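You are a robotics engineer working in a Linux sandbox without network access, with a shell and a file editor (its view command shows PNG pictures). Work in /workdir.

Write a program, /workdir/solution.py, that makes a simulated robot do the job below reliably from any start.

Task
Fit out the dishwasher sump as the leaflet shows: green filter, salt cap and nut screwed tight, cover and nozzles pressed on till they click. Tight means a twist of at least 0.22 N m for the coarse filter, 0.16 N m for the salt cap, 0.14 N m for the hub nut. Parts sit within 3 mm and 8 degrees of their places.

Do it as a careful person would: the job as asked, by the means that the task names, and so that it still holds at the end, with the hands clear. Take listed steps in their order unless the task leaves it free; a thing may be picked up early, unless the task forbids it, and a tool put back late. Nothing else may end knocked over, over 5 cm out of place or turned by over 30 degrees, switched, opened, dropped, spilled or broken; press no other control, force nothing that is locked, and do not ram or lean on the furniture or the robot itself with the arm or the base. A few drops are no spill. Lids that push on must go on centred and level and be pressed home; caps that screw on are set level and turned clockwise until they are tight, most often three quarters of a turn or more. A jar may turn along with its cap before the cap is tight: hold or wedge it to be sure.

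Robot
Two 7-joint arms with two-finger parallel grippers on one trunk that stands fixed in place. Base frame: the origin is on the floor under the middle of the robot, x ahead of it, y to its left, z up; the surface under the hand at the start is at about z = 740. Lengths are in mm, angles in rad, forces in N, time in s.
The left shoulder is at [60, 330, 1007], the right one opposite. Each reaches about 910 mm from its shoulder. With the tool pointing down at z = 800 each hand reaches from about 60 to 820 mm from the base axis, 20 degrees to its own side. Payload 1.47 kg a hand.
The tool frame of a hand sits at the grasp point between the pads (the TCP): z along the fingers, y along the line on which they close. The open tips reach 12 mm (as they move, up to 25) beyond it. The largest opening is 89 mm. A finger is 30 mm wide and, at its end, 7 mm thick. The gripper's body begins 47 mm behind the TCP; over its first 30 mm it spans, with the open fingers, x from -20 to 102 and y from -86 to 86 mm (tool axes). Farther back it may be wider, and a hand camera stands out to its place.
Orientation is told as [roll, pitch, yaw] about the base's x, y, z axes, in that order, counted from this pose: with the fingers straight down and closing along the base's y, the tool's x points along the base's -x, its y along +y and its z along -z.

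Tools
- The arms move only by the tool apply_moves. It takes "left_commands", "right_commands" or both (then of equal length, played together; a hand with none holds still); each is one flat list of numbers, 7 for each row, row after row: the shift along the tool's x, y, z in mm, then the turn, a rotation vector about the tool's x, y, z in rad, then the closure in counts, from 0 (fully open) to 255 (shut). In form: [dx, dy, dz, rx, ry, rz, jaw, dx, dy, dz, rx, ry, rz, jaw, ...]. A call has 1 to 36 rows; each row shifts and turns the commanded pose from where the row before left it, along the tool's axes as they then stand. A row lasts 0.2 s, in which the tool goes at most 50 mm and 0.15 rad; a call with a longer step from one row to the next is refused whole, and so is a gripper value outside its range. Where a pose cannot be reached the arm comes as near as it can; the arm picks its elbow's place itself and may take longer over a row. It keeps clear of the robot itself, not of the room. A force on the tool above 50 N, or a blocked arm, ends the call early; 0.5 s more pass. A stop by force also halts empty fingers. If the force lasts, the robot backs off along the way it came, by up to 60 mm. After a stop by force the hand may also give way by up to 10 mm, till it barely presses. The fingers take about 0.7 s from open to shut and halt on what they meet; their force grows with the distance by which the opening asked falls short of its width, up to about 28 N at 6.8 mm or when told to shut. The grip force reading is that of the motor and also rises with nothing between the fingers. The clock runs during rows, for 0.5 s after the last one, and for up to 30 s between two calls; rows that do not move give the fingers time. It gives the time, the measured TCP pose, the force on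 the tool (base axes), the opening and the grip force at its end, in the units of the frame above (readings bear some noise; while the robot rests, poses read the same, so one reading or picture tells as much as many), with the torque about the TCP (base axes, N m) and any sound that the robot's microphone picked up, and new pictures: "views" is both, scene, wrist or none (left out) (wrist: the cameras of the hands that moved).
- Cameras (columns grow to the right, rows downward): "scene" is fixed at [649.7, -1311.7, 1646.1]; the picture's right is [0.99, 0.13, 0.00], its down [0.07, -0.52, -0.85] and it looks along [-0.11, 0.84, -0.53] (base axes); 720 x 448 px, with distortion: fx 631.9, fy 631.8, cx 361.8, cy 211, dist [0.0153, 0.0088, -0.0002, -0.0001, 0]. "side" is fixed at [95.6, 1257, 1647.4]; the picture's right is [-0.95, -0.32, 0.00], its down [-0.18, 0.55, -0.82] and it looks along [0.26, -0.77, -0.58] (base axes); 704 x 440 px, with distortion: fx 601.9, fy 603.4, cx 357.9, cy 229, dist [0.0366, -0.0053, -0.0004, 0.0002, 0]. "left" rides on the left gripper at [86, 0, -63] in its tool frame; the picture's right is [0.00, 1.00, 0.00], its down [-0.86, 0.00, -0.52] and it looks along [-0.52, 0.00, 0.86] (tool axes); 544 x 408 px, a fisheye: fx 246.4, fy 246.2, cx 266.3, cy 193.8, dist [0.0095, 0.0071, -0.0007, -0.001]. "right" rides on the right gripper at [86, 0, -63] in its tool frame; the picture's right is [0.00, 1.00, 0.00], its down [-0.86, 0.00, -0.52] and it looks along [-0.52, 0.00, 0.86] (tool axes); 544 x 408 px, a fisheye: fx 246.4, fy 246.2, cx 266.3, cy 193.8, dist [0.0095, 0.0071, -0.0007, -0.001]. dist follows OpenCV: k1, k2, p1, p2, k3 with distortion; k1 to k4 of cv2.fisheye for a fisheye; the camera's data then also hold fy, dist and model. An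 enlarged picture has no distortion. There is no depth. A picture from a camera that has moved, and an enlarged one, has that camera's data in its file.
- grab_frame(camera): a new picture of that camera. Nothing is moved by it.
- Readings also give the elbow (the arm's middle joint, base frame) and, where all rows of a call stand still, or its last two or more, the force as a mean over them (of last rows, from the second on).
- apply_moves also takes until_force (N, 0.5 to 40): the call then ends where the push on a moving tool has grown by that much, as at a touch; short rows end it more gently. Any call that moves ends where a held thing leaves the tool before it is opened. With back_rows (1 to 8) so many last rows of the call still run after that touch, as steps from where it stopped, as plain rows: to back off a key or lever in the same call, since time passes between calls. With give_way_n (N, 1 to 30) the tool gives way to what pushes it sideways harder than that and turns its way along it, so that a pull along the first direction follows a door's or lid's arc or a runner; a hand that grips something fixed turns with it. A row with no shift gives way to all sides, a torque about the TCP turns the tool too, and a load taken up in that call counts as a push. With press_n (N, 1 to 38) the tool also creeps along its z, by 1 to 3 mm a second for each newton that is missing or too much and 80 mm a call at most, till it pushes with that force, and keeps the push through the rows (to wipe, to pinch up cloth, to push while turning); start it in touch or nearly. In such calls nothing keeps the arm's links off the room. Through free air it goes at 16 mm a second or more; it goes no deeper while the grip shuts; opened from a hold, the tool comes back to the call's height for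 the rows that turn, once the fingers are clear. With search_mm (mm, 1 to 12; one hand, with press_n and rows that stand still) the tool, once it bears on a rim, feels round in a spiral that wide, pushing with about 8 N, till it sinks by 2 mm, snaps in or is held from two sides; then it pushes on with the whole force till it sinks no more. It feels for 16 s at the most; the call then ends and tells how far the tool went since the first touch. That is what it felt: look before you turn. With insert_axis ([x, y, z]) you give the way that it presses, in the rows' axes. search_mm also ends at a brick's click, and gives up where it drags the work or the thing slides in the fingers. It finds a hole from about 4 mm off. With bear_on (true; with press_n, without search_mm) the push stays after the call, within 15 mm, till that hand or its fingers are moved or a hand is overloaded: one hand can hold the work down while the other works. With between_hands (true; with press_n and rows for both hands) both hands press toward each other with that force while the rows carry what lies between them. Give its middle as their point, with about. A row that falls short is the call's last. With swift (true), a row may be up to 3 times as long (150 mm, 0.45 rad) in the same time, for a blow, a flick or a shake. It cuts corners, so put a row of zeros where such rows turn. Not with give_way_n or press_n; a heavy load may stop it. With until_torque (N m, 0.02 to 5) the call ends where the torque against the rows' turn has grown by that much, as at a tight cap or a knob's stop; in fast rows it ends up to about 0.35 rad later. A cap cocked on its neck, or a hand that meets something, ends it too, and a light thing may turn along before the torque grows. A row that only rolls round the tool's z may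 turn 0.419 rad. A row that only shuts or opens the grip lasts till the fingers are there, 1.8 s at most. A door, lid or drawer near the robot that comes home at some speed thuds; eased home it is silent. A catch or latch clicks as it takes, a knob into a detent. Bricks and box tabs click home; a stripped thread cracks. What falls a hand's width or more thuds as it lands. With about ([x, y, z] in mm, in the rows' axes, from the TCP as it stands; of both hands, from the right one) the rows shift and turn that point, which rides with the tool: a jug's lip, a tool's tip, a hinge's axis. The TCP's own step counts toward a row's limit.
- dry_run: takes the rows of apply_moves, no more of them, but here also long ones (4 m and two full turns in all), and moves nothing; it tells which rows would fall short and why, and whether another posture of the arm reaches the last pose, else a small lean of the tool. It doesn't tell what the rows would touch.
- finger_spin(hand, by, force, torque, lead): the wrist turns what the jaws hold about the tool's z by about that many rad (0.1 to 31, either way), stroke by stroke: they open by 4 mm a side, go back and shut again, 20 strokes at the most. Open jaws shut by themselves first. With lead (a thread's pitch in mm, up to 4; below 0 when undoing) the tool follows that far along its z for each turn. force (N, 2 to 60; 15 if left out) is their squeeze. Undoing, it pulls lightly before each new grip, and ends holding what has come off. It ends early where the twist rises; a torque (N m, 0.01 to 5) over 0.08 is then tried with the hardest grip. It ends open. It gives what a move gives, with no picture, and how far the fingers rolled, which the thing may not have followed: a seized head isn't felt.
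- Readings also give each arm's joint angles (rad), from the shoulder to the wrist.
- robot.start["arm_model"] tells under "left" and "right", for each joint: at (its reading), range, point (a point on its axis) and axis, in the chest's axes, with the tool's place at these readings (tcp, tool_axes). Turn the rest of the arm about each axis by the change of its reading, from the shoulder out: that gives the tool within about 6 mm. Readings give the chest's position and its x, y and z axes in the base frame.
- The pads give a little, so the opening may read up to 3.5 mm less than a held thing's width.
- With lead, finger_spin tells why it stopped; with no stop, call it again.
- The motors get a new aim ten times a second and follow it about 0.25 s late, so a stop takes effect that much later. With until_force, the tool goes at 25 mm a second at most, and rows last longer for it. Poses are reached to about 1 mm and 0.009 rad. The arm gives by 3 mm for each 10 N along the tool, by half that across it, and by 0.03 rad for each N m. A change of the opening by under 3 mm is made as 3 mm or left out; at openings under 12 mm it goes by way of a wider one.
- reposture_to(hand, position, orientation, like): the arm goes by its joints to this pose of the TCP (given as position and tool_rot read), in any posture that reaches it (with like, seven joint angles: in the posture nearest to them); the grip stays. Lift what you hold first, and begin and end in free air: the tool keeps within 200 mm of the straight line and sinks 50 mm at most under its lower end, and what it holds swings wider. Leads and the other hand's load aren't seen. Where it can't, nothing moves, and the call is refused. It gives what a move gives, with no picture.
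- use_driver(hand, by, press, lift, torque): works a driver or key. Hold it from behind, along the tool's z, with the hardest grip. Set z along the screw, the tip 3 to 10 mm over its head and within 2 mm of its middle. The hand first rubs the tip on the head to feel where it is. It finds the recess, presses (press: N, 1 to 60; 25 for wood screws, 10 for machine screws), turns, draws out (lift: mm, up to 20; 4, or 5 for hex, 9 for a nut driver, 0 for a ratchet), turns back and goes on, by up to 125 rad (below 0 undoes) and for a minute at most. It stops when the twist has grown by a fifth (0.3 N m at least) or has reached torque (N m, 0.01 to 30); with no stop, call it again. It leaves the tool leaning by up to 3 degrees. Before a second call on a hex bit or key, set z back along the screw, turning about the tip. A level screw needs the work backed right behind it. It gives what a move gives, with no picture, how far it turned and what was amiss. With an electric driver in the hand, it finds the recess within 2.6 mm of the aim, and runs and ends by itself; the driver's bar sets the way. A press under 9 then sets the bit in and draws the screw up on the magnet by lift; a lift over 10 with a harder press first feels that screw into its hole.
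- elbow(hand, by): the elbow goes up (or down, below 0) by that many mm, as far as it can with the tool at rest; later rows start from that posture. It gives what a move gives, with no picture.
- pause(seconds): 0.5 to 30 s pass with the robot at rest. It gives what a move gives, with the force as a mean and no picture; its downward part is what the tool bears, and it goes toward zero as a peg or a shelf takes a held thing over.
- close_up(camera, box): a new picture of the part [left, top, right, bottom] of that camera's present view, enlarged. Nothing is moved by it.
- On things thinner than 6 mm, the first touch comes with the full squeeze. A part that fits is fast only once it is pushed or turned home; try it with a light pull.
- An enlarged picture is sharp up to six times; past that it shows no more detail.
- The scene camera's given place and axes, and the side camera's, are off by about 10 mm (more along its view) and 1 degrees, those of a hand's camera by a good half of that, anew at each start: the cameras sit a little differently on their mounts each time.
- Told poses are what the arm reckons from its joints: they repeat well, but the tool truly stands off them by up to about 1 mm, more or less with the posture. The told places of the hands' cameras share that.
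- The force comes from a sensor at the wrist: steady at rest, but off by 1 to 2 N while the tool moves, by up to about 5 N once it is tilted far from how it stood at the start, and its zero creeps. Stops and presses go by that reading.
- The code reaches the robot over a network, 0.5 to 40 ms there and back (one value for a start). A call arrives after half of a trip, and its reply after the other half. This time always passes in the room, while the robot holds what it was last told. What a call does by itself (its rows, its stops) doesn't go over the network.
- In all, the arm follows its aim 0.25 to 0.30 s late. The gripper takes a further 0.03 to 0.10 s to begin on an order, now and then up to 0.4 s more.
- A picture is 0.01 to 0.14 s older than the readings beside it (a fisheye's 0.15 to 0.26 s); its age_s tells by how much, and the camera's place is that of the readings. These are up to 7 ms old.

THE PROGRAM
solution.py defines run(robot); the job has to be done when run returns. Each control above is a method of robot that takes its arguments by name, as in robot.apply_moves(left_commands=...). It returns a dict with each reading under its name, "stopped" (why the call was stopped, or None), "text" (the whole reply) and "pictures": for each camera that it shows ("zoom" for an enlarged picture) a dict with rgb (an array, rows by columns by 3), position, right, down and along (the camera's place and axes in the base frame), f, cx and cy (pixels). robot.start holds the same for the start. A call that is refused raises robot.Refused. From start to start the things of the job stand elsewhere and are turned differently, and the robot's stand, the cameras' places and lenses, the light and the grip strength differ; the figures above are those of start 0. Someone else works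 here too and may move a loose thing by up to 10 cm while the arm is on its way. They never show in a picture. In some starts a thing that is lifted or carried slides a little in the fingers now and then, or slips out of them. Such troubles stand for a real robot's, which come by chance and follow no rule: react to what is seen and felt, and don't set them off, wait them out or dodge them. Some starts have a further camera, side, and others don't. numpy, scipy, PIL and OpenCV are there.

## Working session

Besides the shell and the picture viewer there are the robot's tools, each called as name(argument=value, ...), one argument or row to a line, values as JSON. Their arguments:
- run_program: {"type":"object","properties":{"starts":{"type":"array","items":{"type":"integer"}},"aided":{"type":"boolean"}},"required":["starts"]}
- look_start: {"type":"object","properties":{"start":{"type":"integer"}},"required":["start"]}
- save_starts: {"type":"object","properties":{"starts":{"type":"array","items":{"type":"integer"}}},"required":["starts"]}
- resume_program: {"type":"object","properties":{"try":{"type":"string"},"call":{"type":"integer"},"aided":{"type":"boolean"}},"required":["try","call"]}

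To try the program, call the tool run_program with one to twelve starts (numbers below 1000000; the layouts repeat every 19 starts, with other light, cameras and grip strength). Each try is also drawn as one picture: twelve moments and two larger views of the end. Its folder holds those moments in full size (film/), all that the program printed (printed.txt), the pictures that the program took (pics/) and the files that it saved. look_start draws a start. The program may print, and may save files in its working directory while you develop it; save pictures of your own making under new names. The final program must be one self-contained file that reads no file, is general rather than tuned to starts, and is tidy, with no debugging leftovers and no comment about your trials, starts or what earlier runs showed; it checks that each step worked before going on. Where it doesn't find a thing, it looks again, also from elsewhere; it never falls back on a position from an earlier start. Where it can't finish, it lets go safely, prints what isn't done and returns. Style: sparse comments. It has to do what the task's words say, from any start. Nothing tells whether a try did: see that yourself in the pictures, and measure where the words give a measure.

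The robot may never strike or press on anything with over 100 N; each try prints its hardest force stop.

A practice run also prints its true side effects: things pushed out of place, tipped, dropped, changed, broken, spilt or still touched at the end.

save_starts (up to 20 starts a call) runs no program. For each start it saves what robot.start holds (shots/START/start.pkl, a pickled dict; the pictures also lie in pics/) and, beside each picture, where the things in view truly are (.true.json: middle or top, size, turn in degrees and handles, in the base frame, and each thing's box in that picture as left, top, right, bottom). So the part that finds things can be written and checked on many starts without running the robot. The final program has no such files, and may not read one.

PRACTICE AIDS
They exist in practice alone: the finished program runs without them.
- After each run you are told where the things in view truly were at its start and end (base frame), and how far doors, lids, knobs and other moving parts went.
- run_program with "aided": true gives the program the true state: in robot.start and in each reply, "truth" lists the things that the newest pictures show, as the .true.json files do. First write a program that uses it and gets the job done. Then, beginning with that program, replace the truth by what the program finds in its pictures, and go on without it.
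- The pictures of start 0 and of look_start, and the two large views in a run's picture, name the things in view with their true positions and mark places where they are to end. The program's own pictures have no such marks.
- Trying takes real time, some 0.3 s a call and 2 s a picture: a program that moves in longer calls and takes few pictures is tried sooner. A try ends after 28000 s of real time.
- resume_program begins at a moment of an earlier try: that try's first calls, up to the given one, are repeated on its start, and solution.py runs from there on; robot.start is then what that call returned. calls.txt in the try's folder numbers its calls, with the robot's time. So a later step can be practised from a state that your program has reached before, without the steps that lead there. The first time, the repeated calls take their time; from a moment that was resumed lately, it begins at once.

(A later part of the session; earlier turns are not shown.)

```bash
cd /workdir; cat src/e_plan* src/f_robot*
```

```text
# ---------------------------------------------------------------- planning

class Thing:
    """A thing in the room. Once it is fitted, it rides on its base."""

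    def __init__(self, kind, pose):
        self.kind, self.place, self.base, self.lost, self.drawn = kind, pose, None, False, None

    @property
    def pose(self):
        return self.base.pose @ self.place if self.base else self.place

    def put(self, pose, base=None):
        self.place, self.base, self.lost = base.pose.inv() @ pose if base else pose, base, False

    @property
    def centre(self):
        return self.pose(self.kind.shape.centre)

    @property
    def tilt(self):
        return angle(self.pose.axis, Z)

    def relief(self):
        corners = self.pose(self.kind.shape.corners)
        if self.drawn is None or np.abs(corners - self.drawn[0]).max() > 0.7:
            low = np.clip(corners.min(0)[:2] - CORNER, 0, EXTENT - 1).astype(int)
            high = np.clip(corners.max(0)[:2] - CORNER + 2, 1, EXTENT).astype(int)
            heights = self.kind.shape.relief(self.pose, *(np.arange(a, b) for a, b in zip(CORNER + low, CORNER + high)))
            self.drawn = corners, np.s_[low[0]:high[0], low[1]:high[1]], heights
        return self.drawn[1:]


class Terrain:
    """The height of things seen from above, on a grid of 1 mm."""

    def __init__(self, things, floor=TABLE):
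        self.plain = np.full(EXTENT, floor, np.float32)
        for thing in things:
            cells, heights = thing.relief()
            self.plain[cells] = np.maximum(self.plain[cells], heights)
        self.grown = {0: self.plain}

    def height(self, points, margin=0):
        if margin not in self.grown:
            half = round(0.42 * margin + 0.1)
            square = cv2.dilate(self.plain, np.ones((2 * half + 1,) * 2, np.uint8))
            self.grown[margin] = cv2.dilate(square, cv2.getStructuringElement(cv2.MORPH_CROSS, (3, 3)), iterations=margin - half)
        cells = np.clip(np.rint(points[..., :2] - CORNER), 0, EXTENT - 1).astype(int)
        return self.grown[margin][cells[..., 0], cells[..., 1]]

    def gap(self, points, margin):
        """How far the points stay above everything within `margin` of them."""
        return (points[..., 2] - self.height(points, margin)).min(-1)


class Stance:
    """A pose of the tool, reached from `lead` away, with the jaws at `width` and opening by `gape`."""

    def __init__(self, tool, width, gape=0.0, cost=0.0, lead=0 * Z):
        self.tool, self.width, self.gape, self.cost, self.lead = tool, width, gape, cost, lead
        self.hold, self.part, self.hand, self.joints = None, None, None, None

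    def on(self, part, cost=0.0, lead=0 * Z):
        """This hold, given in a part's frame, with the part at that pose."""
        stance = Stance(part @ self.tool, self.width, self.gape, self.cost + cost, lead)
        stance.hold, stance.part = self, part
        return stance

    def nets(self):
        both = [gripper_points(round(min(width, OPEN))) for width in {self.width, self.width + self.gape}]
        return [self.tool(np.concatenate(net)) for net in zip(*both)]

    def crowding(self, terrain, shoulders):
        """0 in free air, more beside things, and infinite where the gripper would touch them."""
        fingers, body = self.nets()
        for lead in (0 * Z, self.lead) if self.lead.any() else (0 * Z,):
            if terrain.gap(fingers + lead, 1) < -0.3 or terrain.gap(body + lead, 5) < 2:
                return np.inf
        if min(np.hypot(*(body - shoulder)[:, :2].T).min() for shoulder in shoulders) < 85:
            return np.inf
        return 1.0 * (terrain.gap(fingers, 5) < -0.3) + 1.0 * (terrain.gap(body, 15) < 8)


def pinch(width, point, R, offset, depth):
    """The tool pose that has the point between the pads, `depth` behind the tips and `offset` off their middle."""
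    return Pose(point - R @ [offset, 0, reach(width) - depth], R)


def upright_holds(kind, leans):
    """Ways to take a standing part from above, in its own frame."""
    if kind in NOZZLES:
        return [Stance(pinch(18, 13.5 * Z, tool_down(np.pi, 1.5), -12.5, 5.9), 18, gape, cost) for gape, cost in ((12, 0), (6, 1))]
    width, tips = kind.grip
    sites = {PLATE: [(44, np.pi / 2, width, 0)],
             SPRAY_ARM: [(0, 0, width, 0), (45, 0, 41, 1.5), (75, 0, 36.7, 3)]}.get(kind, [(0, 0, width, 0)])
    holds = []
    for (x, yaw, width, cost), lean, offset, gape, flip in itertools.product(sites, leans, (0, 7, -7), (14, 7), (1, -1)):
        foot = tips + (PAD + offset * np.sign(lean)) * abs(np.sin(lean))
        if foot < kind.shape.corners[-1, 2] - 2.8 and (flip > 0 or x):
            tool = pinch(width, np.array([flip * x, 0, foot]), tool_down(yaw, lean), offset, 0)
            holds.append(Stance(tool, width, gape, cost + 8 * abs(lean) + abs(offset) / 7 + 1.2 * (gape < 14)))
    return sorted(holds, key=lambda hold: hold.cost)


def lying_holds(kind, tilt):
    """Ways to take a part that leans toward its x by `tilt`: across its waist, or a nozzle by its ends."""
    width, height = kind.waist
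    holds = []
    for side, lean, offset, depth, gape in itertools.product((0, np.pi), np.arange(-6, 7) * 0.175, (0, 6, -6, 11, -11),
                                                             (7.5, 5.5, 4), (12, 6)):
        cost = 2 * abs(lean) + abs(offset) / 8 + (7.5 - depth) / 2 + (gape < 12)
        R = turn(-tilt * Y) @ tool_down(side, lean)
        holds.append(Stance(pinch(width, height * Z, R, offset, depth), width, gape, cost))
        if kind in NOZZLES and abs(tilt - np.pi / 2) < 0.15:
            R = turn(-np.pi / 2 * Y) @ tool_down(side + np.pi / 2, lean)
            holds.append(Stance(pinch(22, 11 * Z, R, offset, depth), 22, gape, cost + 1))
    return holds


def landing(kind, hold):
    """How to let go of a held part over a flat floor, so that it rests in its usual way or else in another.

    Gives (cost, its pose over the origin), or None.
    """
    points, found = np.concatenate([net[::3] for net in hold.nets()]), []
    for (rank, tilt), sign, slant in itertools.product(enumerate(kind.tilts[:3]), (1, -1), (0, 0.15, -0.15, 0.3, -0.3, 0.42, -0.42)):
        pose = resting(kind.shape, sign * tilt + slant, 0, 0, 0, 0)
        drop = max(0.0, 1 - pose(points)[:, 2].min())
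        if drop < 6 and (pose @ hold.tool).axis[2] < -0.4:
            found.append((10 * rank + 8 * abs(slant) + 0.4 * drop, pose + drop * Z))
    return min(found, key=lambda each: each[0], default=None)


def lies(pose):
    return abs(pose.axis[2]) < 0.76


def turns_of(kind, pose, count=24):
    """The poses that a grip can't tell from this one. A lying part's x points down."""
    if lies(pose):
        return [Pose(pose.p, turn(bearing(pose.axis) * Z) @ turn(angle(pose.axis, Z) * Y))]
    return [pose.spun(a) for a in np.linspace(0, TAU, 2 if kind.folds == 2 else count, endpoint=False)]


def vantages(hand, point, distance):
    """Ways for the hand's camera to see the point: (tool pose, line of sight, lean, mm farther off than asked)."""
    outward = bearing(point - hand.shoulder)
    leans = [0 * Z, -0.6 * heading(outward + np.pi / 2)] + [0.33 * heading(outward + k * np.pi / 2) for k in range(4)]
    for lean, yaw, farther in itertools.product(leans, outward + np.arange(12) * TAU / 12, (0, 60, 140)):
        R = turn(lean) @ tool_down(yaw)
        ray = R @ turn(-0.1 * Y) @ hand.lens.mount.axis
        yield Pose(point - (distance + farther) * ray - R @ hand.lens.mount.p, R), ray, norm(lean), farther


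# ---------------------------------------------------------------- getting about and looking round

class Cell:
    """The two hands and what they know of the table."""

    def __init__(self, robot):
        readings = dict(robot.start)
        self.hands = [Hand(robot, side, readings) for side in ("left", "right")]
        self.things, self.table, self.unknown = [], None, TABLE + 270
        self.dice, self.daring = np.random.default_rng(0), 0.0

    def the(self, kind):
        return next((thing for thing in self.things if thing.kind is kind), None)

    def others(self, *things):
        return [thing for thing in self.things if thing not in things and not thing.lost]

    def terrain(self, *without):
        return Terrain(self.others(*without), self.unknown)

    def nearest(self, point):
        return min(self.hands, key=lambda hand: norm(point - hand.shoulder))

    def limbs_clear(self, hand, terrain, joints):
        limbs, other = hand.chain.limbs(joints), self.hands[hand is self.hands[0]]
        apart = [np.linalg.norm((limbs - point)[..., :2], axis=-1).min(-1) for point in (other.shoulder, other.home.p)]
        return (terrain.gap(limbs, 50) > 50) & (np.minimum(*apart) > 180)

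    def rate(self, hand, terrain, stances):
        """Gives each stance its posture, and adds to its cost how cramped it is."""
        for stance in stances:
            stance.hand = hand
            stance.cost += stance.crowding(terrain, [each.shoulder for each in self.hands]) + self.daring * self.dice.random()
        free = [stance for stance in stances if stance.cost < np.inf]
        if free:
            joints = hand.postures([stance.tool for stance in free])
            leads = hand.chain.near([stance.tool + stance.lead for stance in free], joints)
            slack = np.minimum(hand.chain.slack(joints), hand.chain.slack(leads) + 0.05)
            fine = (slack > 0.1) & self.limbs_clear(hand, terrain, np.nan_to_num(joints))
            costs = 6 * np.maximum(0.35 - slack, 0) + 0.05 * np.abs(joints - hand.joints).sum(1)
            for stance, posture, cost in zip(free, joints, np.where(fine, costs, np.inf)):
                stance.joints, stance.cost = posture, stance.cost + cost

    def choose(self, hand, terrain, stances, limit=np.inf):
        """The cheapest stance that the hand can take, or None."""
        stances, best = sorted(stances, key=lambda stance: stance.cost), None
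        for first in range(0, len(stances), 36):
            batch = [stance for stance in stances[first:first + 36] if stance.cost < limit]
            self.rate(hand, terrain, batch)
            for stance in batch:
                if stance.cost < limit:
                    best, limit = stance, stance.cost
        return best

    def cross(self, hand, goal, joints):
        """Goes up, over and down to the goal, no higher than it must."""
        terrain, chain = self.terrain(hand.load), hand.chain
        fingers, body = gripper_points(round(hand.width))
        points = np.r_[fingers[::5], body, hand.hold.tool.local(hand.load.kind.shape.points[::3]) if hand.load else body[:0]]
        for level in np.arange(min(hand.aim.p[2], goal.p[2]), 1200, 25):
            start, end = hand.raised(hand.aim, level), hand.raised(goal, level)
            ends = chain.near([start, end], [hand.joints, joints])
            if chain.slack(ends).min() < 0:
                continue
            stops = chain.stops(*ends)
            path = np.concatenate([np.linspace(a, b, 24) for a, b in zip([ends[0]] + stops, stops)])
            places, turns = chain.forward(path)[:2]
            if (terrain.gap(points @ turns.transpose(0, 2, 1) + places[:, None], 15).min() > 16
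                    and terrain.gap(chain.limbs(path), 50).min() > 50):
                if start is not hand.aim:
                    hand.go(hand.aim + min(30, level - hand.aim.p[2]) * Z, start)
                hand.glide(end, ends[1])
                if end is not goal:
                    hand.go(goal + min(30, level - goal.p[2]) * Z, goal, pace=30)
                return
        raise Setback(f"no free way was found for the {hand.side} hand")

    def park(self, hand):
        if norm(hand.aim.p - hand.home.p) > 20:
            self.cross(hand, hand.home, hand.chain.postures([hand.home])[0])

    def travel(self, hand, goal, joints):
        self.park(self.hands[hand is self.hands[0]])
        self.cross(hand, goal, joints)

    def look(self, hand, point, radius, *subjects):
        """A picture in which all but the subjects count as standing in the way."""
        if hand.load:
            hand.load.put(hand.carried)
        blinds = [(thing.kind.shape, thing.pose) for thing in self.others(*subjects)
                  if thing.kind not in FIXTURES[1:] and norm(thing.centre - point) < thing.kind.shape.radius + radius + 80]
        return hand.look(point, radius, blinds)

    def visit(self, hand, point, radius, distance, wish, *subjects):
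        """Takes a picture from the vantage that `wish(tool, line of sight)` likes best."""
        hand.set_jaws(OPEN)
        around, stances = self.terrain(*subjects), []
        for tool, ray, lean, farther in vantages(hand, point, distance):
            hidden = around.gap(point - np.outer(np.arange(12, distance, 6), ray), 5) < 0
            stances.append(Stance(tool, OPEN, cost=wish(tool, ray) + lean + farther / 50 + 3 * hidden, lead=-12 * Z))
        stance = self.choose(hand, self.terrain(), stances)
        if not stance:
            raise Setback(f"the {hand.side} hand found no place to look from")
        self.travel(hand, stance.tool, stance.joints)
        hand.rest()
        return self.look(hand, point, radius, *subjects)

    def circle(self, hand, point, radius, distance, *subjects):
        """Two pictures from different sides."""
        first = self.visit(hand, point, radius, distance, lambda tool, ray: 0, *subjects)
        seen = unit(point - first.camera.p)
        return [first, self.visit(hand, point, radius, distance, lambda tool, ray: 12 * max(0, 0.7 - angle(ray, seen)), *subjects)]

    def survey(self):
        views = []
        for hand in self.hands:
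            for k, y in enumerate((520, 310, 105)):
                for x in (330, 520, 700)[::(-1) ** k]:
                    point = np.array([x, y * hand.outward, TABLE])
                    views.append(self.visit(hand, point, 175, 410, lambda tool, ray: 6 * abs(angle(ray, -Z) - 0.15), *self.things))
        return Atlas(views)

    def spot(self, atlas, kind, floor, x, y, yaw, tilts):
        """A first fit to pictures from afar: (pose, score)."""
        views = facing(atlas.views, np.array([x, y, floor]), 3)
        known = doubt((30, 30, 2), (0.01, 0.01, 0.3)) if kind in FIXTURES else doubt((5, 5, 3), 0.3)
        return best_fit(kind, rest_poses(kind, x, y, yaw, floor, tilts), views, known, 1.0)

    def free_cells(self, things):
        return self.table & (Terrain(things).plain[::CELL, ::CELL] < TABLE + 1)

    def find_fixture(self, atlas, kind):
        allowed = ndimage.binary_erosion(self.free_cells(self.others()), iterations=28)
        places = [place for place in atlas.places(kind, TABLE, allowed, 3) if place[0] > 0.3]
        if not places:
            raise Setback(f"the {kind.name} was not seen")
        if kind is LEAFLET:
            return resting(kind.shape, 0, places[0][3], *places[0][1:3], TABLE)
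        pose, _ = max((self.spot(atlas, kind, TABLE, *place[1:], [0]) for place in places), key=lambda each: each[1])
        return Pose([*pose.p[:2], TABLE], turn(pose.yaw * Z))

    def find_parts(self, atlas):
        """Gives the likeliest places to the parts, each place to one."""
        wanted, fixtures = collections.Counter(STEPS), Terrain(self.things)
        allowed = self.free_cells([self.the(SUMP), self.the(LEAFLET)])
        places = [(*place, kind) for kind in wanted for place in atlas.places(kind, TABLE + BOARD, allowed, wanted[kind] + 3)]
        for likeness, x, y, yaw, kind in sorted(places, key=lambda place: -place[0] - place[4].shape.radius / 300):
            point = np.array([x, y, TABLE])
            taken = Terrain([thing for thing in self.things if thing.kind in STEPS]).height(point, 5) > TABLE
            if wanted[kind] and not taken:
                wanted[kind] -= 1
                floor = float(fixtures.height(point))
                self.things.append(Thing(kind, self.spot(atlas, kind, floor, x, y, yaw, kind.tilts[:1])[0]))
        for kind in wanted.elements():
            self.things.append(Thing(kind, Pose(self.the(SUMP).centre)))
            self.things[-1].lost = True

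    def calibrate(self, hand):
        """Finds how the hand's camera sits by looking at the sump from all round, and levels the hand's readings."""
        sump, views = self.the(SUMP), []
        point, pose = sump.pose([0, 0, DECK + 10]), sump.pose

        def fresh(tool, ray):
            nearest = min((norm(turn_of(tool.R @ view.tool.R.T)) for view in views), default=2)
            leaning = min((angle(tool.axis, view.tool.axis) for view in views), default=1)
            return 2 * max(0, 1.1 - nearest) + 12 * max(0, 0.3 - leaning)

        for _ in range(6):
            views.append(self.visit(hand, point, 150, 280, fresh, sump))
        level = doubt((30, 30, 5), (0.003, 0.003, 0.2))
        pose, _ = fit(SUMP.shape, pose, views, (8, 6, 5, 4, 3), level)
        pose, agreement = fit(SUMP.shape, pose, views, (4, 3, 3, 2, 2, 1.5, 1, 0.7, 0.5, 0.4, 0.4), level,
                              Pose(pose.p, turn(pose.yaw * Z)), hand.lens)
        if agreement < 0.35:
            hand.lens.mount = hand.lens.told
            raise Setback(f"the {hand.side} camera did not make out the sump")
        shift = (TABLE - pose.p[2]) * Z if hand is self.hands[0] else sump.pose.p - pose.p
        hand.offset, hand.aim = hand.offset + shift, hand.aim + shift
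        sump.put(Pose(pose.p + shift, turn(pose.yaw * Z)))

    def settle(self, part, views):
        """Refits a part with what it rests on taken into account."""
        kind, pose, terrain = part.kind, part.pose, self.terrain(part)
        tilt = min(kind.tilts, key=lambda tilt: abs(tilt - part.tilt))
        if abs(tilt - part.tilt) < 0.12:
            level = pose.turned(swing(pose.axis, turn(bearing(pose.axis) * Z) @ turn(tilt * Y) @ Z), part.centre)
            points = level(kind.shape.points)
            sunk = terrain.gap(points, 0)
            if abs(sunk) < 2.5 and np.ptp(terrain.height(points[points[:, 2] < points[:, 2].min() + 3], 1)) < 1 or (
                    abs(sunk) < 2.5 and abs(tilt - part.tilt) < 0.03):
                sway = (0.003, 0.003, 0.3)
                part.put(fit(kind.shape, level + -sunk * Z, views, FINE, doubt((5, 5, 0.3), sway))[0])

    def study(self, hand, part):
        """Pins down how a part lies, from near by. False if it isn't where it was thought to be."""
        kind, point, radius = part.kind, part.centre, part.kind.shape.radius
        views = self.circle(hand, point, radius + 18, 145 + 1.1 * radius, part)
        floor, best = float(self.terrain(part).height(point)), (None, 0)
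        for tilts in (kind.tilts[:1], kind.tilts[1:]):
            poses = [part.pose] + rest_poses(kind, *point[:2], part.pose.yaw, floor, tilts)
            best = max(best, best_fit(kind, poses, views, doubt(10, 0.5), 0.3), key=lambda each: each[1])
            if best[1] > SURE:
                break
        if best[1] < LIKELY:
            return False
        part.put(best[0])
        self.settle(part, views)
        return True

    def search(self, part):
        """Looks for a part round its last place, and then all over the table."""
        kind, last = part.kind, part.centre
        for wide in (False, True):
            part.lost = True
            atlas = self.survey() if wide else Atlas(self.circle(self.nearest(last), last, 170, 330, part))
            known = [thing for thing in self.others() if thing.kind in STEPS and (thing.base or thing.kind is kind or not wide)]
            fits = []
            for floor in (TABLE + BOARD, TABLE + DECK):
                allowed = self.free_cells(known + [self.the(LEAFLET)])
                allowed &= self.free_cells([self.the(SUMP)]) == (floor < TABLE + DECK)
                for likeness, x, y, yaw in atlas.places(kind, floor, allowed, 3):
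                    if likeness > 0.25:
                        ground = float(self.terrain().height(np.array([x, y, 0])))
                        fits.append(self.spot(atlas, kind, ground, x, y, yaw, kind.tilts))
            for pose, score in sorted(fits, key=lambda each: -each[1])[:3 if wide else 1]:
                part.put(pose)
                if self.study(self.nearest(part.centre), part):
                    for other in self.others(part):
                        other.lost = other.kind in STEPS and not other.base and norm(other.centre - part.centre) < 12
                    return
        part.place, part.lost = Pose(last), True
        raise Setback(f"the {kind.name} was not found")
```

```bash
cd /workdir; cat src/c_vision* src/c2_spot*; cat dev/hook.py
```

```text
# ---------------------------------------------------------------- fitting shapes to pictures

# ln(green / red), ln(green / blue) and their spread
COLOURS = {"red": (-0.9, 0.3, 0.22), "orange": (-0.5, 0.65, 0.14), "yellow": (-0.11, 0.68, 0.12),
           "wood": (-0.1, 0.29, 0.1), "grey": (-0.02, 0.03, 0.06), "mint": (0.12, 0.16, 0.06),
           "green": (0.43, 0.22, 0.12), "teal": (0.75, 0.05, 0.14), "blue": (0.45, -0.35, 0.16)}

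# search widths of a fine fit in mm; the agreement of a thing that is seen; the scores of a likely and of a sure find
FINE, SEEN, LIKELY, SURE = (1.5, 1, 0.7, 0.5, 0.4, 0.3, 0.3), 0.28, 0.9, 1.35


def colour_shares(rgb):
    """How surely each pixel has each colour, once the cast that shows on the table is taken out."""
    tones = np.log(cv2.GaussianBlur(rgb.astype(np.float32), (0, 0), 1.0) + 8)
    a, b = tones[..., 1] - tones[..., 0], tones[..., 1] - tones[..., 2]
    table = (a + b > 0.2) & (np.abs(a - b - 0.03) < 0.25)
    cast = float(np.median((a - b)[table])) / 2 + 0.02 if table.mean() > 0.1 else 0
    odds = {name: (1 + ((a - cast - p) ** 2 + (b + cast - q) ** 2) / (2 * s) ** 2) ** -4 for name, (p, q, s) in COLOURS.items()}
    total = sum(odds.values())
    return {name: odd / total for name, odd in odds.items()}


class View:
    """An enlarged hand-camera picture; `blinds` are the (shape, pose) of things that may stand in its way."""

    def __init__(self, picture, tool, lens, blinds):
        self.tool, self.lens, self.blinds = tool, lens, blinds
        self.f, self.centre = picture["f"], np.array([picture["cx"], picture["cy"]])
        self.rgb = np.ascontiguousarray(picture["rgb"])
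        self.size = np.array(self.rgb.shape[1::-1])
        self.blurred = {}

    @property
    def camera(self):
        return self.tool @ self.lens.mount

    def shares(self):
        return colour_shares(self.rgb)

    def project(self, points):
        q = self.camera.local(points)
        return self.f * q[..., :2] / np.maximum(q[..., 2:], 1.0) + self.centre

    def rays(self, pixels):
        q = (np.asarray(pixels, float) - self.centre) / self.f
        return unit(np.concatenate([q, np.ones_like(q[..., :1])], -1) @ self.camera.R.T)

    def at_height(self, pixels, z):
        rays, eye = self.rays(pixels), self.camera.p
        return eye + rays * (z - eye[2]) / np.minimum(rays[..., 2:], -1e-3)

    def shows(self, points):
        pixels = self.project(points)
        seen = (pixels > 4).all(1) & (pixels < self.size - 5).all(1)
        for shape, pose in self.blinds:
            if seen.any():
                seen[seen] = ~shape.hides(pose.local(points[seen]), pose.local(self.camera.p))
        return seen

    def edges(self, shape, pose):
        points, tangents = shape.edges(pose.local(self.camera.p))
        seen = self.shows(pose(points))
        return points[seen], tangents[seen]

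    def overlap(self, kind, pose):
        """How well the kind's outline covers the pixels of its colour round about, from 0 to 1."""
        centre, eye = pose(kind.shape.centre), self.camera.p
        span = np.linspace(-1, 1, 22) * (kind.shape.radius + 4)
        points = centre + np.array(list(itertools.product(span, span, [0]))) @ swing(Z, centre - eye).T
        points = points[self.shows(points)]
        if len(points) < 30:
            return 0.0
        inside = np.isfinite(kind.shape.first_hit(pose.local(eye), unit(points - eye) @ pose.R))
        share = self.shares[kind.colour][tuple(np.rint(self.project(points)).astype(int).T[::-1])]
        return float((share * inside).sum() / (np.maximum(share, inside).sum() + 1))

    def sample(self, pixels, stride):
        if stride not in self.blurred:
            tones = 16 * np.sqrt(self.rgb.astype(np.float32) + 8)
            self.blurred[stride] = cv2.GaussianBlur(tones, (0, 0), 0.75 * stride)
        return cv2.remap(self.blurred[stride], pixels.astype(np.float32), None, cv2.INTER_LINEAR,
                         borderMode=cv2.BORDER_REPLICATE)

    def match(self, points, tangents, spread):
        """For each edge point: the way to the likeliest edge in the picture, in mm, and how sure that is."""
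        camera = self.camera
        q, t = camera.local(points), tangents @ camera.R
        flat = q[:, :2] / q[:, 2:]
        along = unit(t[:, :2] - flat * t[:, 2:])
        across = along[:, ::-1] * [1, -1]
        slope = np.c_[across, -(across * flat).sum(1)] * self.f / q[:, 2:]
        scale = np.linalg.norm(slope, axis=1)
        span = 2.5 * spread * scale.mean()
        stride = 1 if span < 14 else 2 if span < 36 else 4
        steps = np.arange(-int(max(4, span / stride)) - 2, int(max(4, span / stride)) + 3) * stride
        line = (self.f * flat + self.centre)[:, None] + steps[:, None] * across[:, None]
        profile = sum(self.sample(line + k * stride * along[:, None], stride) for k in (-2, 0, 2)) / 3
        rise = np.linalg.norm(profile[:, 2:] - profile[:, :-2], axis=2) / 2
        before, here, after = rise[:, :-2], rise[:, 1:-1], rise[:, 2:]
        finer = np.clip(0.5 * (before - after) / np.minimum(before - 2 * here + after, -1e-6), -0.5, 0.5)
        offsets = (steps[2:-2] + stride * finer) / scale[:, None]
        belief = ((here >= before) & (here > after)) * here ** 2 / (here ** 2 + 16) * np.exp(-(offsets / spread) ** 2 / 2)
        best = np.arange(len(points)), belief.argmax(1)
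        return offsets[best], belief[best], (slope / scale[:, None]) @ camera.R.T


def doubt(shift, twist, axes=np.eye(3)):
    """The information in a pose that is known to within these mm and rad along the given axes."""
    both = np.kron(np.eye(2), axes)
    return both @ np.diag(1 / np.r_[np.broadcast_to(shift, 3), np.broadcast_to(twist, 3)] ** 2) @ both.T


def fit(shape, pose, views, spreads, known=None, guess=None, lens=None):
    """Moves a shape onto its edges in the views, and with `lens` the camera's mount too: (pose, agreement)."""
    known, guess = doubt(30, 0.6) if known is None else known, guess or pose
    drawn, agreement = None, 0.0
    for spread in spreads:
        centre = pose(shape.centre)
        if drawn is None or norm(centre - drawn(shape.centre)) > 3 or norm(turn_of(pose.R @ drawn.R.T)) > 0.04:
            drawn, edges = pose, [view.edges(shape, pose) for view in views]
        H, b = np.eye(12), np.zeros(12)
        H[:6, :6] = known
        b[:6] = known @ np.r_[guess(shape.centre) - centre, turn_of(guess.R @ pose.R.T)]
        if lens:
            back = lens.mount.inv() @ lens.told
            H[6:, 6:] = doubt(6, 0.012)
            b[6:] = H[6:, 6:] @ np.r_[back.p, turn_of(back.R)]
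        beliefs = []
        for view, (points, tangents) in zip(views, edges):
            if len(points) < 8:
                continue
            points = pose(points)
            offsets, belief, normals = view.match(points, tangents @ pose.R.T, spread)
            J = np.c_[normals, np.cross(points - centre, normals), np.zeros((len(points), 6))]
            if lens:
                inner = normals @ view.camera.R
                J[:, 6:] = -np.c_[inner, np.cross(view.camera.local(points), inner)]
            weights = belief * min(1, 60 / len(points)) / (0.4 * spread) ** 2
            H += J.T @ (J * weights[:, None])
            b += J.T @ (weights * offsets)
            beliefs.append(belief)
        if not beliefs:
            return pose, 0.0
        step = np.linalg.solve(H, b)
        pose = pose.turned(turn(step[3:6]), centre) + step[:3]
        if lens:
            lens.mount = lens.mount @ Pose(step[6:9], turn(step[9:]))
        agreement = float(np.concatenate(beliefs).mean())
    return pose, agreement


# ---------------------------------------------------------------- finding things

CORNER, EXTENT, CELL = np.array([120, -800]), np.array([880, 1600]), 2


class Atlas:
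    """Top views of the table, put together from many pictures."""

    def __init__(self, views):
        self.views, self.layers = views, []
        self.xs, self.ys = (np.arange(low, low + size, CELL) for low, size in zip(CORNER, EXTENT))
        for view in views:
            rgb = cv2.GaussianBlur(view.rgb.astype(np.float32), (0, 0), 1.0)
            pixels = np.stack(np.meshgrid(*(np.arange(4, n, 8) for n in view.size)), -1)
            flat = pixels.reshape(-1, 2)
            weight = np.maximum(-view.rays(flat)[:, 2], 0) ** 6 * view.shows(view.at_height(flat, TABLE))
            weight = cv2.resize(weight.reshape(pixels.shape[:2]), rgb.shape[1::-1])
            weight *= np.interp(np.median(rgb, axis=2), [240, 252], [1, 0.1])
            self.layers.append((16 * np.sqrt(rgb + 8), weight.astype(np.float32), view.shares))

    def table(self):
        mint = ndimage.binary_opening(self.level("mint", TABLE)[0] > 0.5, iterations=8)
        table = np.zeros(mint.shape, np.uint8)
        if mint.any():
            cv2.fillConvexPoly(table, cv2.boxPoints(cv2.minAreaRect(np.argwhere(mint)[:, ::-1].copy())).astype(np.int32), 1)
        return table > 0

    def level(self, colour, z):
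        """For each cell at the height z: how surely it has this colour, and its edge as (cos, sin) of twice its angle."""
        size = (len(self.ys), len(self.xs))
        sums, weights = np.zeros((3, *size[::-1]), np.float32), 0.003
        for view, (tones, weight, shares) in zip(self.views, self.layers):
            plane = np.c_[CELL * Y, CELL * X, [self.xs[0], self.ys[0], z] - view.camera.p]
            warp = np.array([[view.f, 0, view.centre[0]], [0, view.f, view.centre[1]], [0, 0, 1]]) @ view.camera.R.T @ plane
            tones, weight, share = (cv2.warpPerspective(layer, warp, size, flags=cv2.INTER_LINEAR | cv2.WARP_INVERSE_MAP)
                                    for layer in (tones, weight, shares[colour]))
            ahead = warp[2, 0] * np.arange(size[0]) + warp[2, 1] * np.arange(size[1])[:, None] + warp[2, 2] > 0
            weight = cv2.erode(weight, None) * ahead
            gx, gy = cv2.Sobel(tones, -1, 0, 1) / 8, cv2.Sobel(tones, -1, 1, 0) / 8
            xx, yy, xy = (gx * gx).sum(2), (gy * gy).sum(2), (gx * gy).sum(2)
            sums += weight * np.array([share, (xx - yy) / (xx + yy + 30), 2 * xy / (xx + yy + 30)])
            weights = weights + weight
        return sums / weights

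    def places(self, kind, floor, allowed, count):
        """Where colour and edges are most like the kind seen from above: (likeness, x, y, yaw)."""
        shape = Shape(kind.shape.solids, kind.shape.rims, step=1)
        rest = resting(shape, kind.tilts[0], 0, 0, 0, 0)
        span = CELL * np.arange(-int(shape.radius / CELL) - 6, int(shape.radius / CELL) + 7)
        relief = shape.relief(rest, span, span)
        height, body = np.median(relief[relief > 0]), relief > 0
        fringe = ndimage.binary_dilation(body, iterations=4) & ~ndimage.binary_dilation(body)
        points, tangents = shape.edges(rest.local(1e4 * Z + X))
        points, tangents = rest(points), tangents @ rest.R.T
        kept = np.abs(points[:, 2] - height) < 10
        if kind is LEAFLET:
            fringe[span > 0], kept = False, kept & (points[:, 0] < -14)
        doubled = 2 * np.arctan2(tangents[kept, 0], -tangents[kept, 1])
        kernels = [body / body.sum() - fringe / fringe.sum()] + [
            np.histogram2d(*points[kept, :2].T, 2 * [np.r_[span, span[-1] + CELL] - CELL / 2], weights=part)[0] / kept.sum()
            for part in (np.cos(doubled), np.sin(doubled))]
        share, cos, sin = self.level(kind.colour, floor + height)
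        yaws = np.arange(-0.8, 0.8, 0.03) if kind is LEAFLET else np.arange(0, np.pi, min(0.1, 6 / shape.radius))
        yaws, likeness = yaws if shape.radius > 60 else [0.0], []
        for yaw in yaws:
            spin = cv2.getRotationMatrix2D(((len(span) - 1) / 2,) * 2, np.degrees(yaw), 1)
            blob, u, v = (cv2.warpAffine(kernel.astype(np.float32), spin, kernel.shape) for kernel in kernels)
            c, s = np.cos(2 * yaw), np.sin(2 * yaw)
            likeness.append(cv2.filter2D(share, -1, blob) + cv2.filter2D(cos, -1, c * u - s * v)
                            + cv2.filter2D(sin, -1, s * u + c * v))
        best, found = np.max(likeness, 0), []
        best[~allowed] = -1
        for _ in range(count):
            i, j = np.unravel_index(best.argmax(), best.shape)
            found.append((float(best[i, j]), self.xs[i], self.ys[j], yaws[np.argmax([each[i, j] for each in likeness])]))
            best[np.hypot(self.xs[:, None] - self.xs[i], self.ys - self.ys[j]) < 0.8 * shape.radius] = -1
        return found


def resting(shape, tilt, yaw, x, y, floor):
    """The pose in which a shape leans toward yaw by tilt, with its middle over (x, y) and its foot on the floor."""
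    R = turn(yaw * Z) @ turn(tilt * Y)
    return Pose([*([x, y] - (R @ shape.centre)[:2]), floor - min(0, (shape.points @ R[2]).min())], R)


def rest_poses(kind, x, y, yaw, floor, tilts):
    """First guesses for a thing at this place: level or propped on an edge, and in its other ways of lying."""
    if kind in FIXTURES:
        return [resting(kind.shape, 0, yaw + half, x, y, floor) for half in (0, np.pi)[:1 if kind is LEAFLET else 2]]
    spins = [yaw] if kind.shape.radius > 60 else np.arange(0, TAU / kind.folds - 0.1, 0.36) if kind.folds else [0.0]
    prop, poses = min(0.3, 6 / kind.shape.radius), []
    for tilt in tilts:
        for lean, way in ([(tilt, way) for way in np.arange(10) * TAU / 10] if 0 < tilt < 3 else
                          [(tilt, 0)] + [(tilt + prop, way) for way in np.arange(4) * TAU / 4]):
            poses += [resting(kind.shape, lean, way, x, y, floor).spun(spin - way * bool(kind.folds)) for spin in spins]
    return poses


def best_fit(kind, poses, views, known, finest):
    """Fits from each first guess roughly, and from the best of them finely: (pose, score)."""
    def scored(pose, views, spreads):
        pose, agreement = fit(kind.shape, pose, views, spreads, known)
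        return pose, agreement + (np.mean([view.overlap(kind, pose) for view in views]) if kind in STEPS else 0)

    rough = sorted((scored(pose, views[:2], (4, 3, 2, 1.5)) for pose in poses), key=lambda each: -each[1])
    return max((scored(pose, views, np.geomspace(2, finest, 7)) for pose, _ in rough[:3]), key=lambda each: each[1])


def facing(views, point, count):
    """The views that show the point from most nearly above."""
    views = [view for view in views if view.shows(point[None])[0]]
    return sorted(views, key=lambda view: unit(point - view.camera.p)[2])[:count]


# ---- development logging (not part of the final program)
import pickle, sys, os, time, json, traceback
np.set_printoptions(precision=2, suppress=True, linewidth=220)
KINDS = {k.name: k for k in FIXTURES + STEPS}
SHAPE_NAME = {id(k.shape): k.name for k in FIXTURES + STEPS}; SHAPE_NAME[id(SOCKET)] = 'socket'
DEV = dict(calls=0, pics=0, views=[], fits=[], t0=time.process_time(), rd={})
def log(*a):
    with open('log.txt', 'a') as f: print('%4d %6.1f' % (DEV['calls'], DEV['rd'].get('time', 0)), *a, file=f)
def ps(p): return '%s tilt %.1f>%.0f yaw %.1f' % (p.p, np.degrees(angle(p.axis, Z)), np.degrees(bearing(p.axis)), np.degrees(p.yaw))
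def raw(p): return p.p.copy(), p.R.copy()
class Proxy:
    def __init__(s, robot): s.r = robot; s.start = robot.start; s.Refused = robot.Refused
    def __getattr__(s, name):
        def f(**kw):
            DEV['calls'] += 1
            try: r = getattr(s.r, name)(**kw)
            except s.r.Refused as e:
                log('   REFUSED', name, e); raise
            if name == 'close_up': return r
            DEV['rd'] = r
            side = kw.get('hand') or ('left' if 'left_commands' in kw else 'right' if 'right_commands' in kw else None)
            extra = [l for l in r['text'].split('\n') if not l.startswith(('time', 'left_', 'right_', 'chest', 'left joints', 'right joints'))]
            if side:
                opt = {k: (round(v, 2) if isinstance(v, float) else v) for k, v in kw.items() if k in ('until_force', 'until_torque', 'press_n', 'search_mm')}
                log('      .', side[0], name[:5], len(kw.get(side + '_commands', [])) // 7, opt or '', np.array(r[side + '_position']), 'F', np.array(r[side + '_ft_force']),
                    'Tz', r[side + '_torque'][2], 'w', r[side + '_gripper_width'], ' / '.join(extra)[:200])
            elif extra: log('      .', name, ' / '.join(extra)[:200])
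            return r
        return f
_look = Hand.look
def _look2(self, centre, radius, blinds=()):
    v = _look(self, centre, radius, blinds); v.n = len(DEV['views'])
    cv2.imwrite('v%03d.jpg' % v.n, v.rgb[:, :, ::-1], [cv2.IMWRITE_JPEG_QUALITY, 97, cv2.IMWRITE_JPEG_SAMPLING_FACTOR, cv2.IMWRITE_JPEG_SAMPLING_FACTOR_444])
    DEV['views'].append(dict(side=self.side, f=v.f, centre=v.centre, tool=raw(v.tool), mount=raw(self.lens.mount), told=raw(self.lens.told), width=self.width, call=DEV['calls'],
                             by=[f.name for f in traceback.extract_stack()[-6:-1]], blinds=[(SHAPE_NAME[id(s)], raw(p)) for s, p in blinds]))
    return v
Hand.look = _look2
def note_fit(by, name, start, pose, score, views):
    DEV['fits'].append(dict(by=by, name=name, start=raw(start), pose=raw(pose), score=score, views=[v.n for v in views], call=DEV['calls']))
    c = KINDS[name].shape.centre if name in KINDS else 0 * Z
    log('    fit#%d' % (len(DEV['fits']) - 1), by, name, 'v', [v.n for v in views], 'score %.2f' % score, ps(pose), 'moved', pose(c) - start(c), np.degrees(turn_of(pose.R @ start.R.T)))
_fit = fit
def fit(shape, pose, views, *a, **k):
    r = _fit(shape, pose, views, *a, **k); by = sys._getframe(1).f_code.co_name
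    if by in ('<genexpr>', '<listcomp>'): by = sys._getframe(2).f_code.co_name
    if by not in ('scored',) and (by != 'sight_arm' or r[1] > 0.3): note_fit(by, SHAPE_NAME[id(shape)], pose, r[0], r[1], views)
    return r
_best_fit = best_fit
def best_fit(kind, poses, views, *a):
    r = _best_fit(kind, poses, views, *a); note_fit(sys._getframe(1).f_code.co_name, kind.name, poses[0], r[0], r[1], views); return r
def show(x):
    if isinstance(x, Thing): return x.kind.name
    if isinstance(x, Hand): return x.side
    if isinstance(x, Kind): return x.name
    if isinstance(x, Pose): return ps(x)
    if isinstance(x, Stance): return '<%s cost %.1f %s w %.0f+%.0f q %s>' % (x.hand and x.hand.side, x.cost, ps(Pose(x.tool.p, x.tool.R @ DOWN.T)), x.width, x.gape, x.joints)
    if isinstance(x, tuple): return ' '.join(show(y) for y in x)
    if isinstance(x, (bool, np.bool_, float)) or x is None: return str(x)
    return ''
def trace(name):
    f = getattr(Job, name)
    def g(self, *a, **k):
        log('>', name, show(a)); t = time.process_time()
        try: r = f(self, *a, **k)
        except Setback as e:
            log('  ! SETBACK in', name, e); raise
        if r is not None or time.process_time() - t > 3: log('<', name, show(r), 'cpu %.1f' % (time.process_time() - t))
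        return r
    setattr(Job, name, g)
for _n in 'survey find_fixture find_parts calibrate study search settings detour pick put_down insert plug sits screw square recover'.split(): trace(_n)
def dump(job):
    T = job.things
    state = dict(call=DEV['calls'], table=job.table, things=[(t.kind.name, raw(t.place), T.index(t.base) if t.base else None, t.lost) for t in T],
                 hands=[(raw(h.lens.told), raw(h.lens.mount), h.offset, h.jaw) for h in job.hands])
    DEV.setdefault('states', []).append(state)
    flush()
def flush():
    pickle.dump({k: DEV.get(k) for k in ('views', 'fits', 'states', 'start')}, open('dev.pkl', 'wb'))
_do = Job.do
def _do2(self, kind):
    dump(self); log('=====', kind.name, 'cpu %.0f' % (time.process_time() - DEV['t0']))
    if len(DEV['states']) > CONFIG.get('steps', 99): raise Setback('dev stop')
    _do(self, kind)
Job.do = _do2
CONFIG = json.load(open('/workdir/dev/config.json'))
_run = run
def run(robot):
    robot = Proxy(robot)
    if 'resume' in CONFIG and robot.start.get('time', 0) > 1:
        old = pickle.load(open('/workdir/runs/%s/dev.pkl' % CONFIG['resume'][0], 'rb'))
        state = [s for s in old['states'] if s['call'] == CONFIG['resume'][1]][0]
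        now = robot.start; robot.start = old['start']; DEV['calls'] = state['call']
        init = Job.__init__
        def init2(self, robot):
            init(self, robot); self.hands[0].readings.update(now); self.table = state['table']; self.unknown = TABLE
            self.things = [Thing(KINDS[n], Pose(*p)) for n, p, _, _ in state['things']]
            for t, (_, _, b, lost) in zip(self.things, state['things']): t.base, t.lost = None if b is None else self.things[b], lost
            for h, (told, mount, offset, jaw) in zip(self.hands, state['hands']):
                h.lens.told, h.lens.mount, h.offset, h.jaw = Pose(*told), Pose(*mount), offset, jaw; h.aim = h.pose
            self.skip = sum(t.base is not None for t in self.things)
        Job.__init__ = init2; Job.get_bearings = lambda self: None
        def do3(self, kind):
            self.skip -= 1
            if self.skip < 0: _do2(self, kind)
        Job.do = do3
    DEV['start'] = robot.start
    try: _run(robot)
    except Exception:
        log(traceback.format_exc()); print(traceback.format_exc()[-1500:])
    finally:
        flush(); log('END cpu %.0f' % (time.process_time() - DEV['t0']))
```

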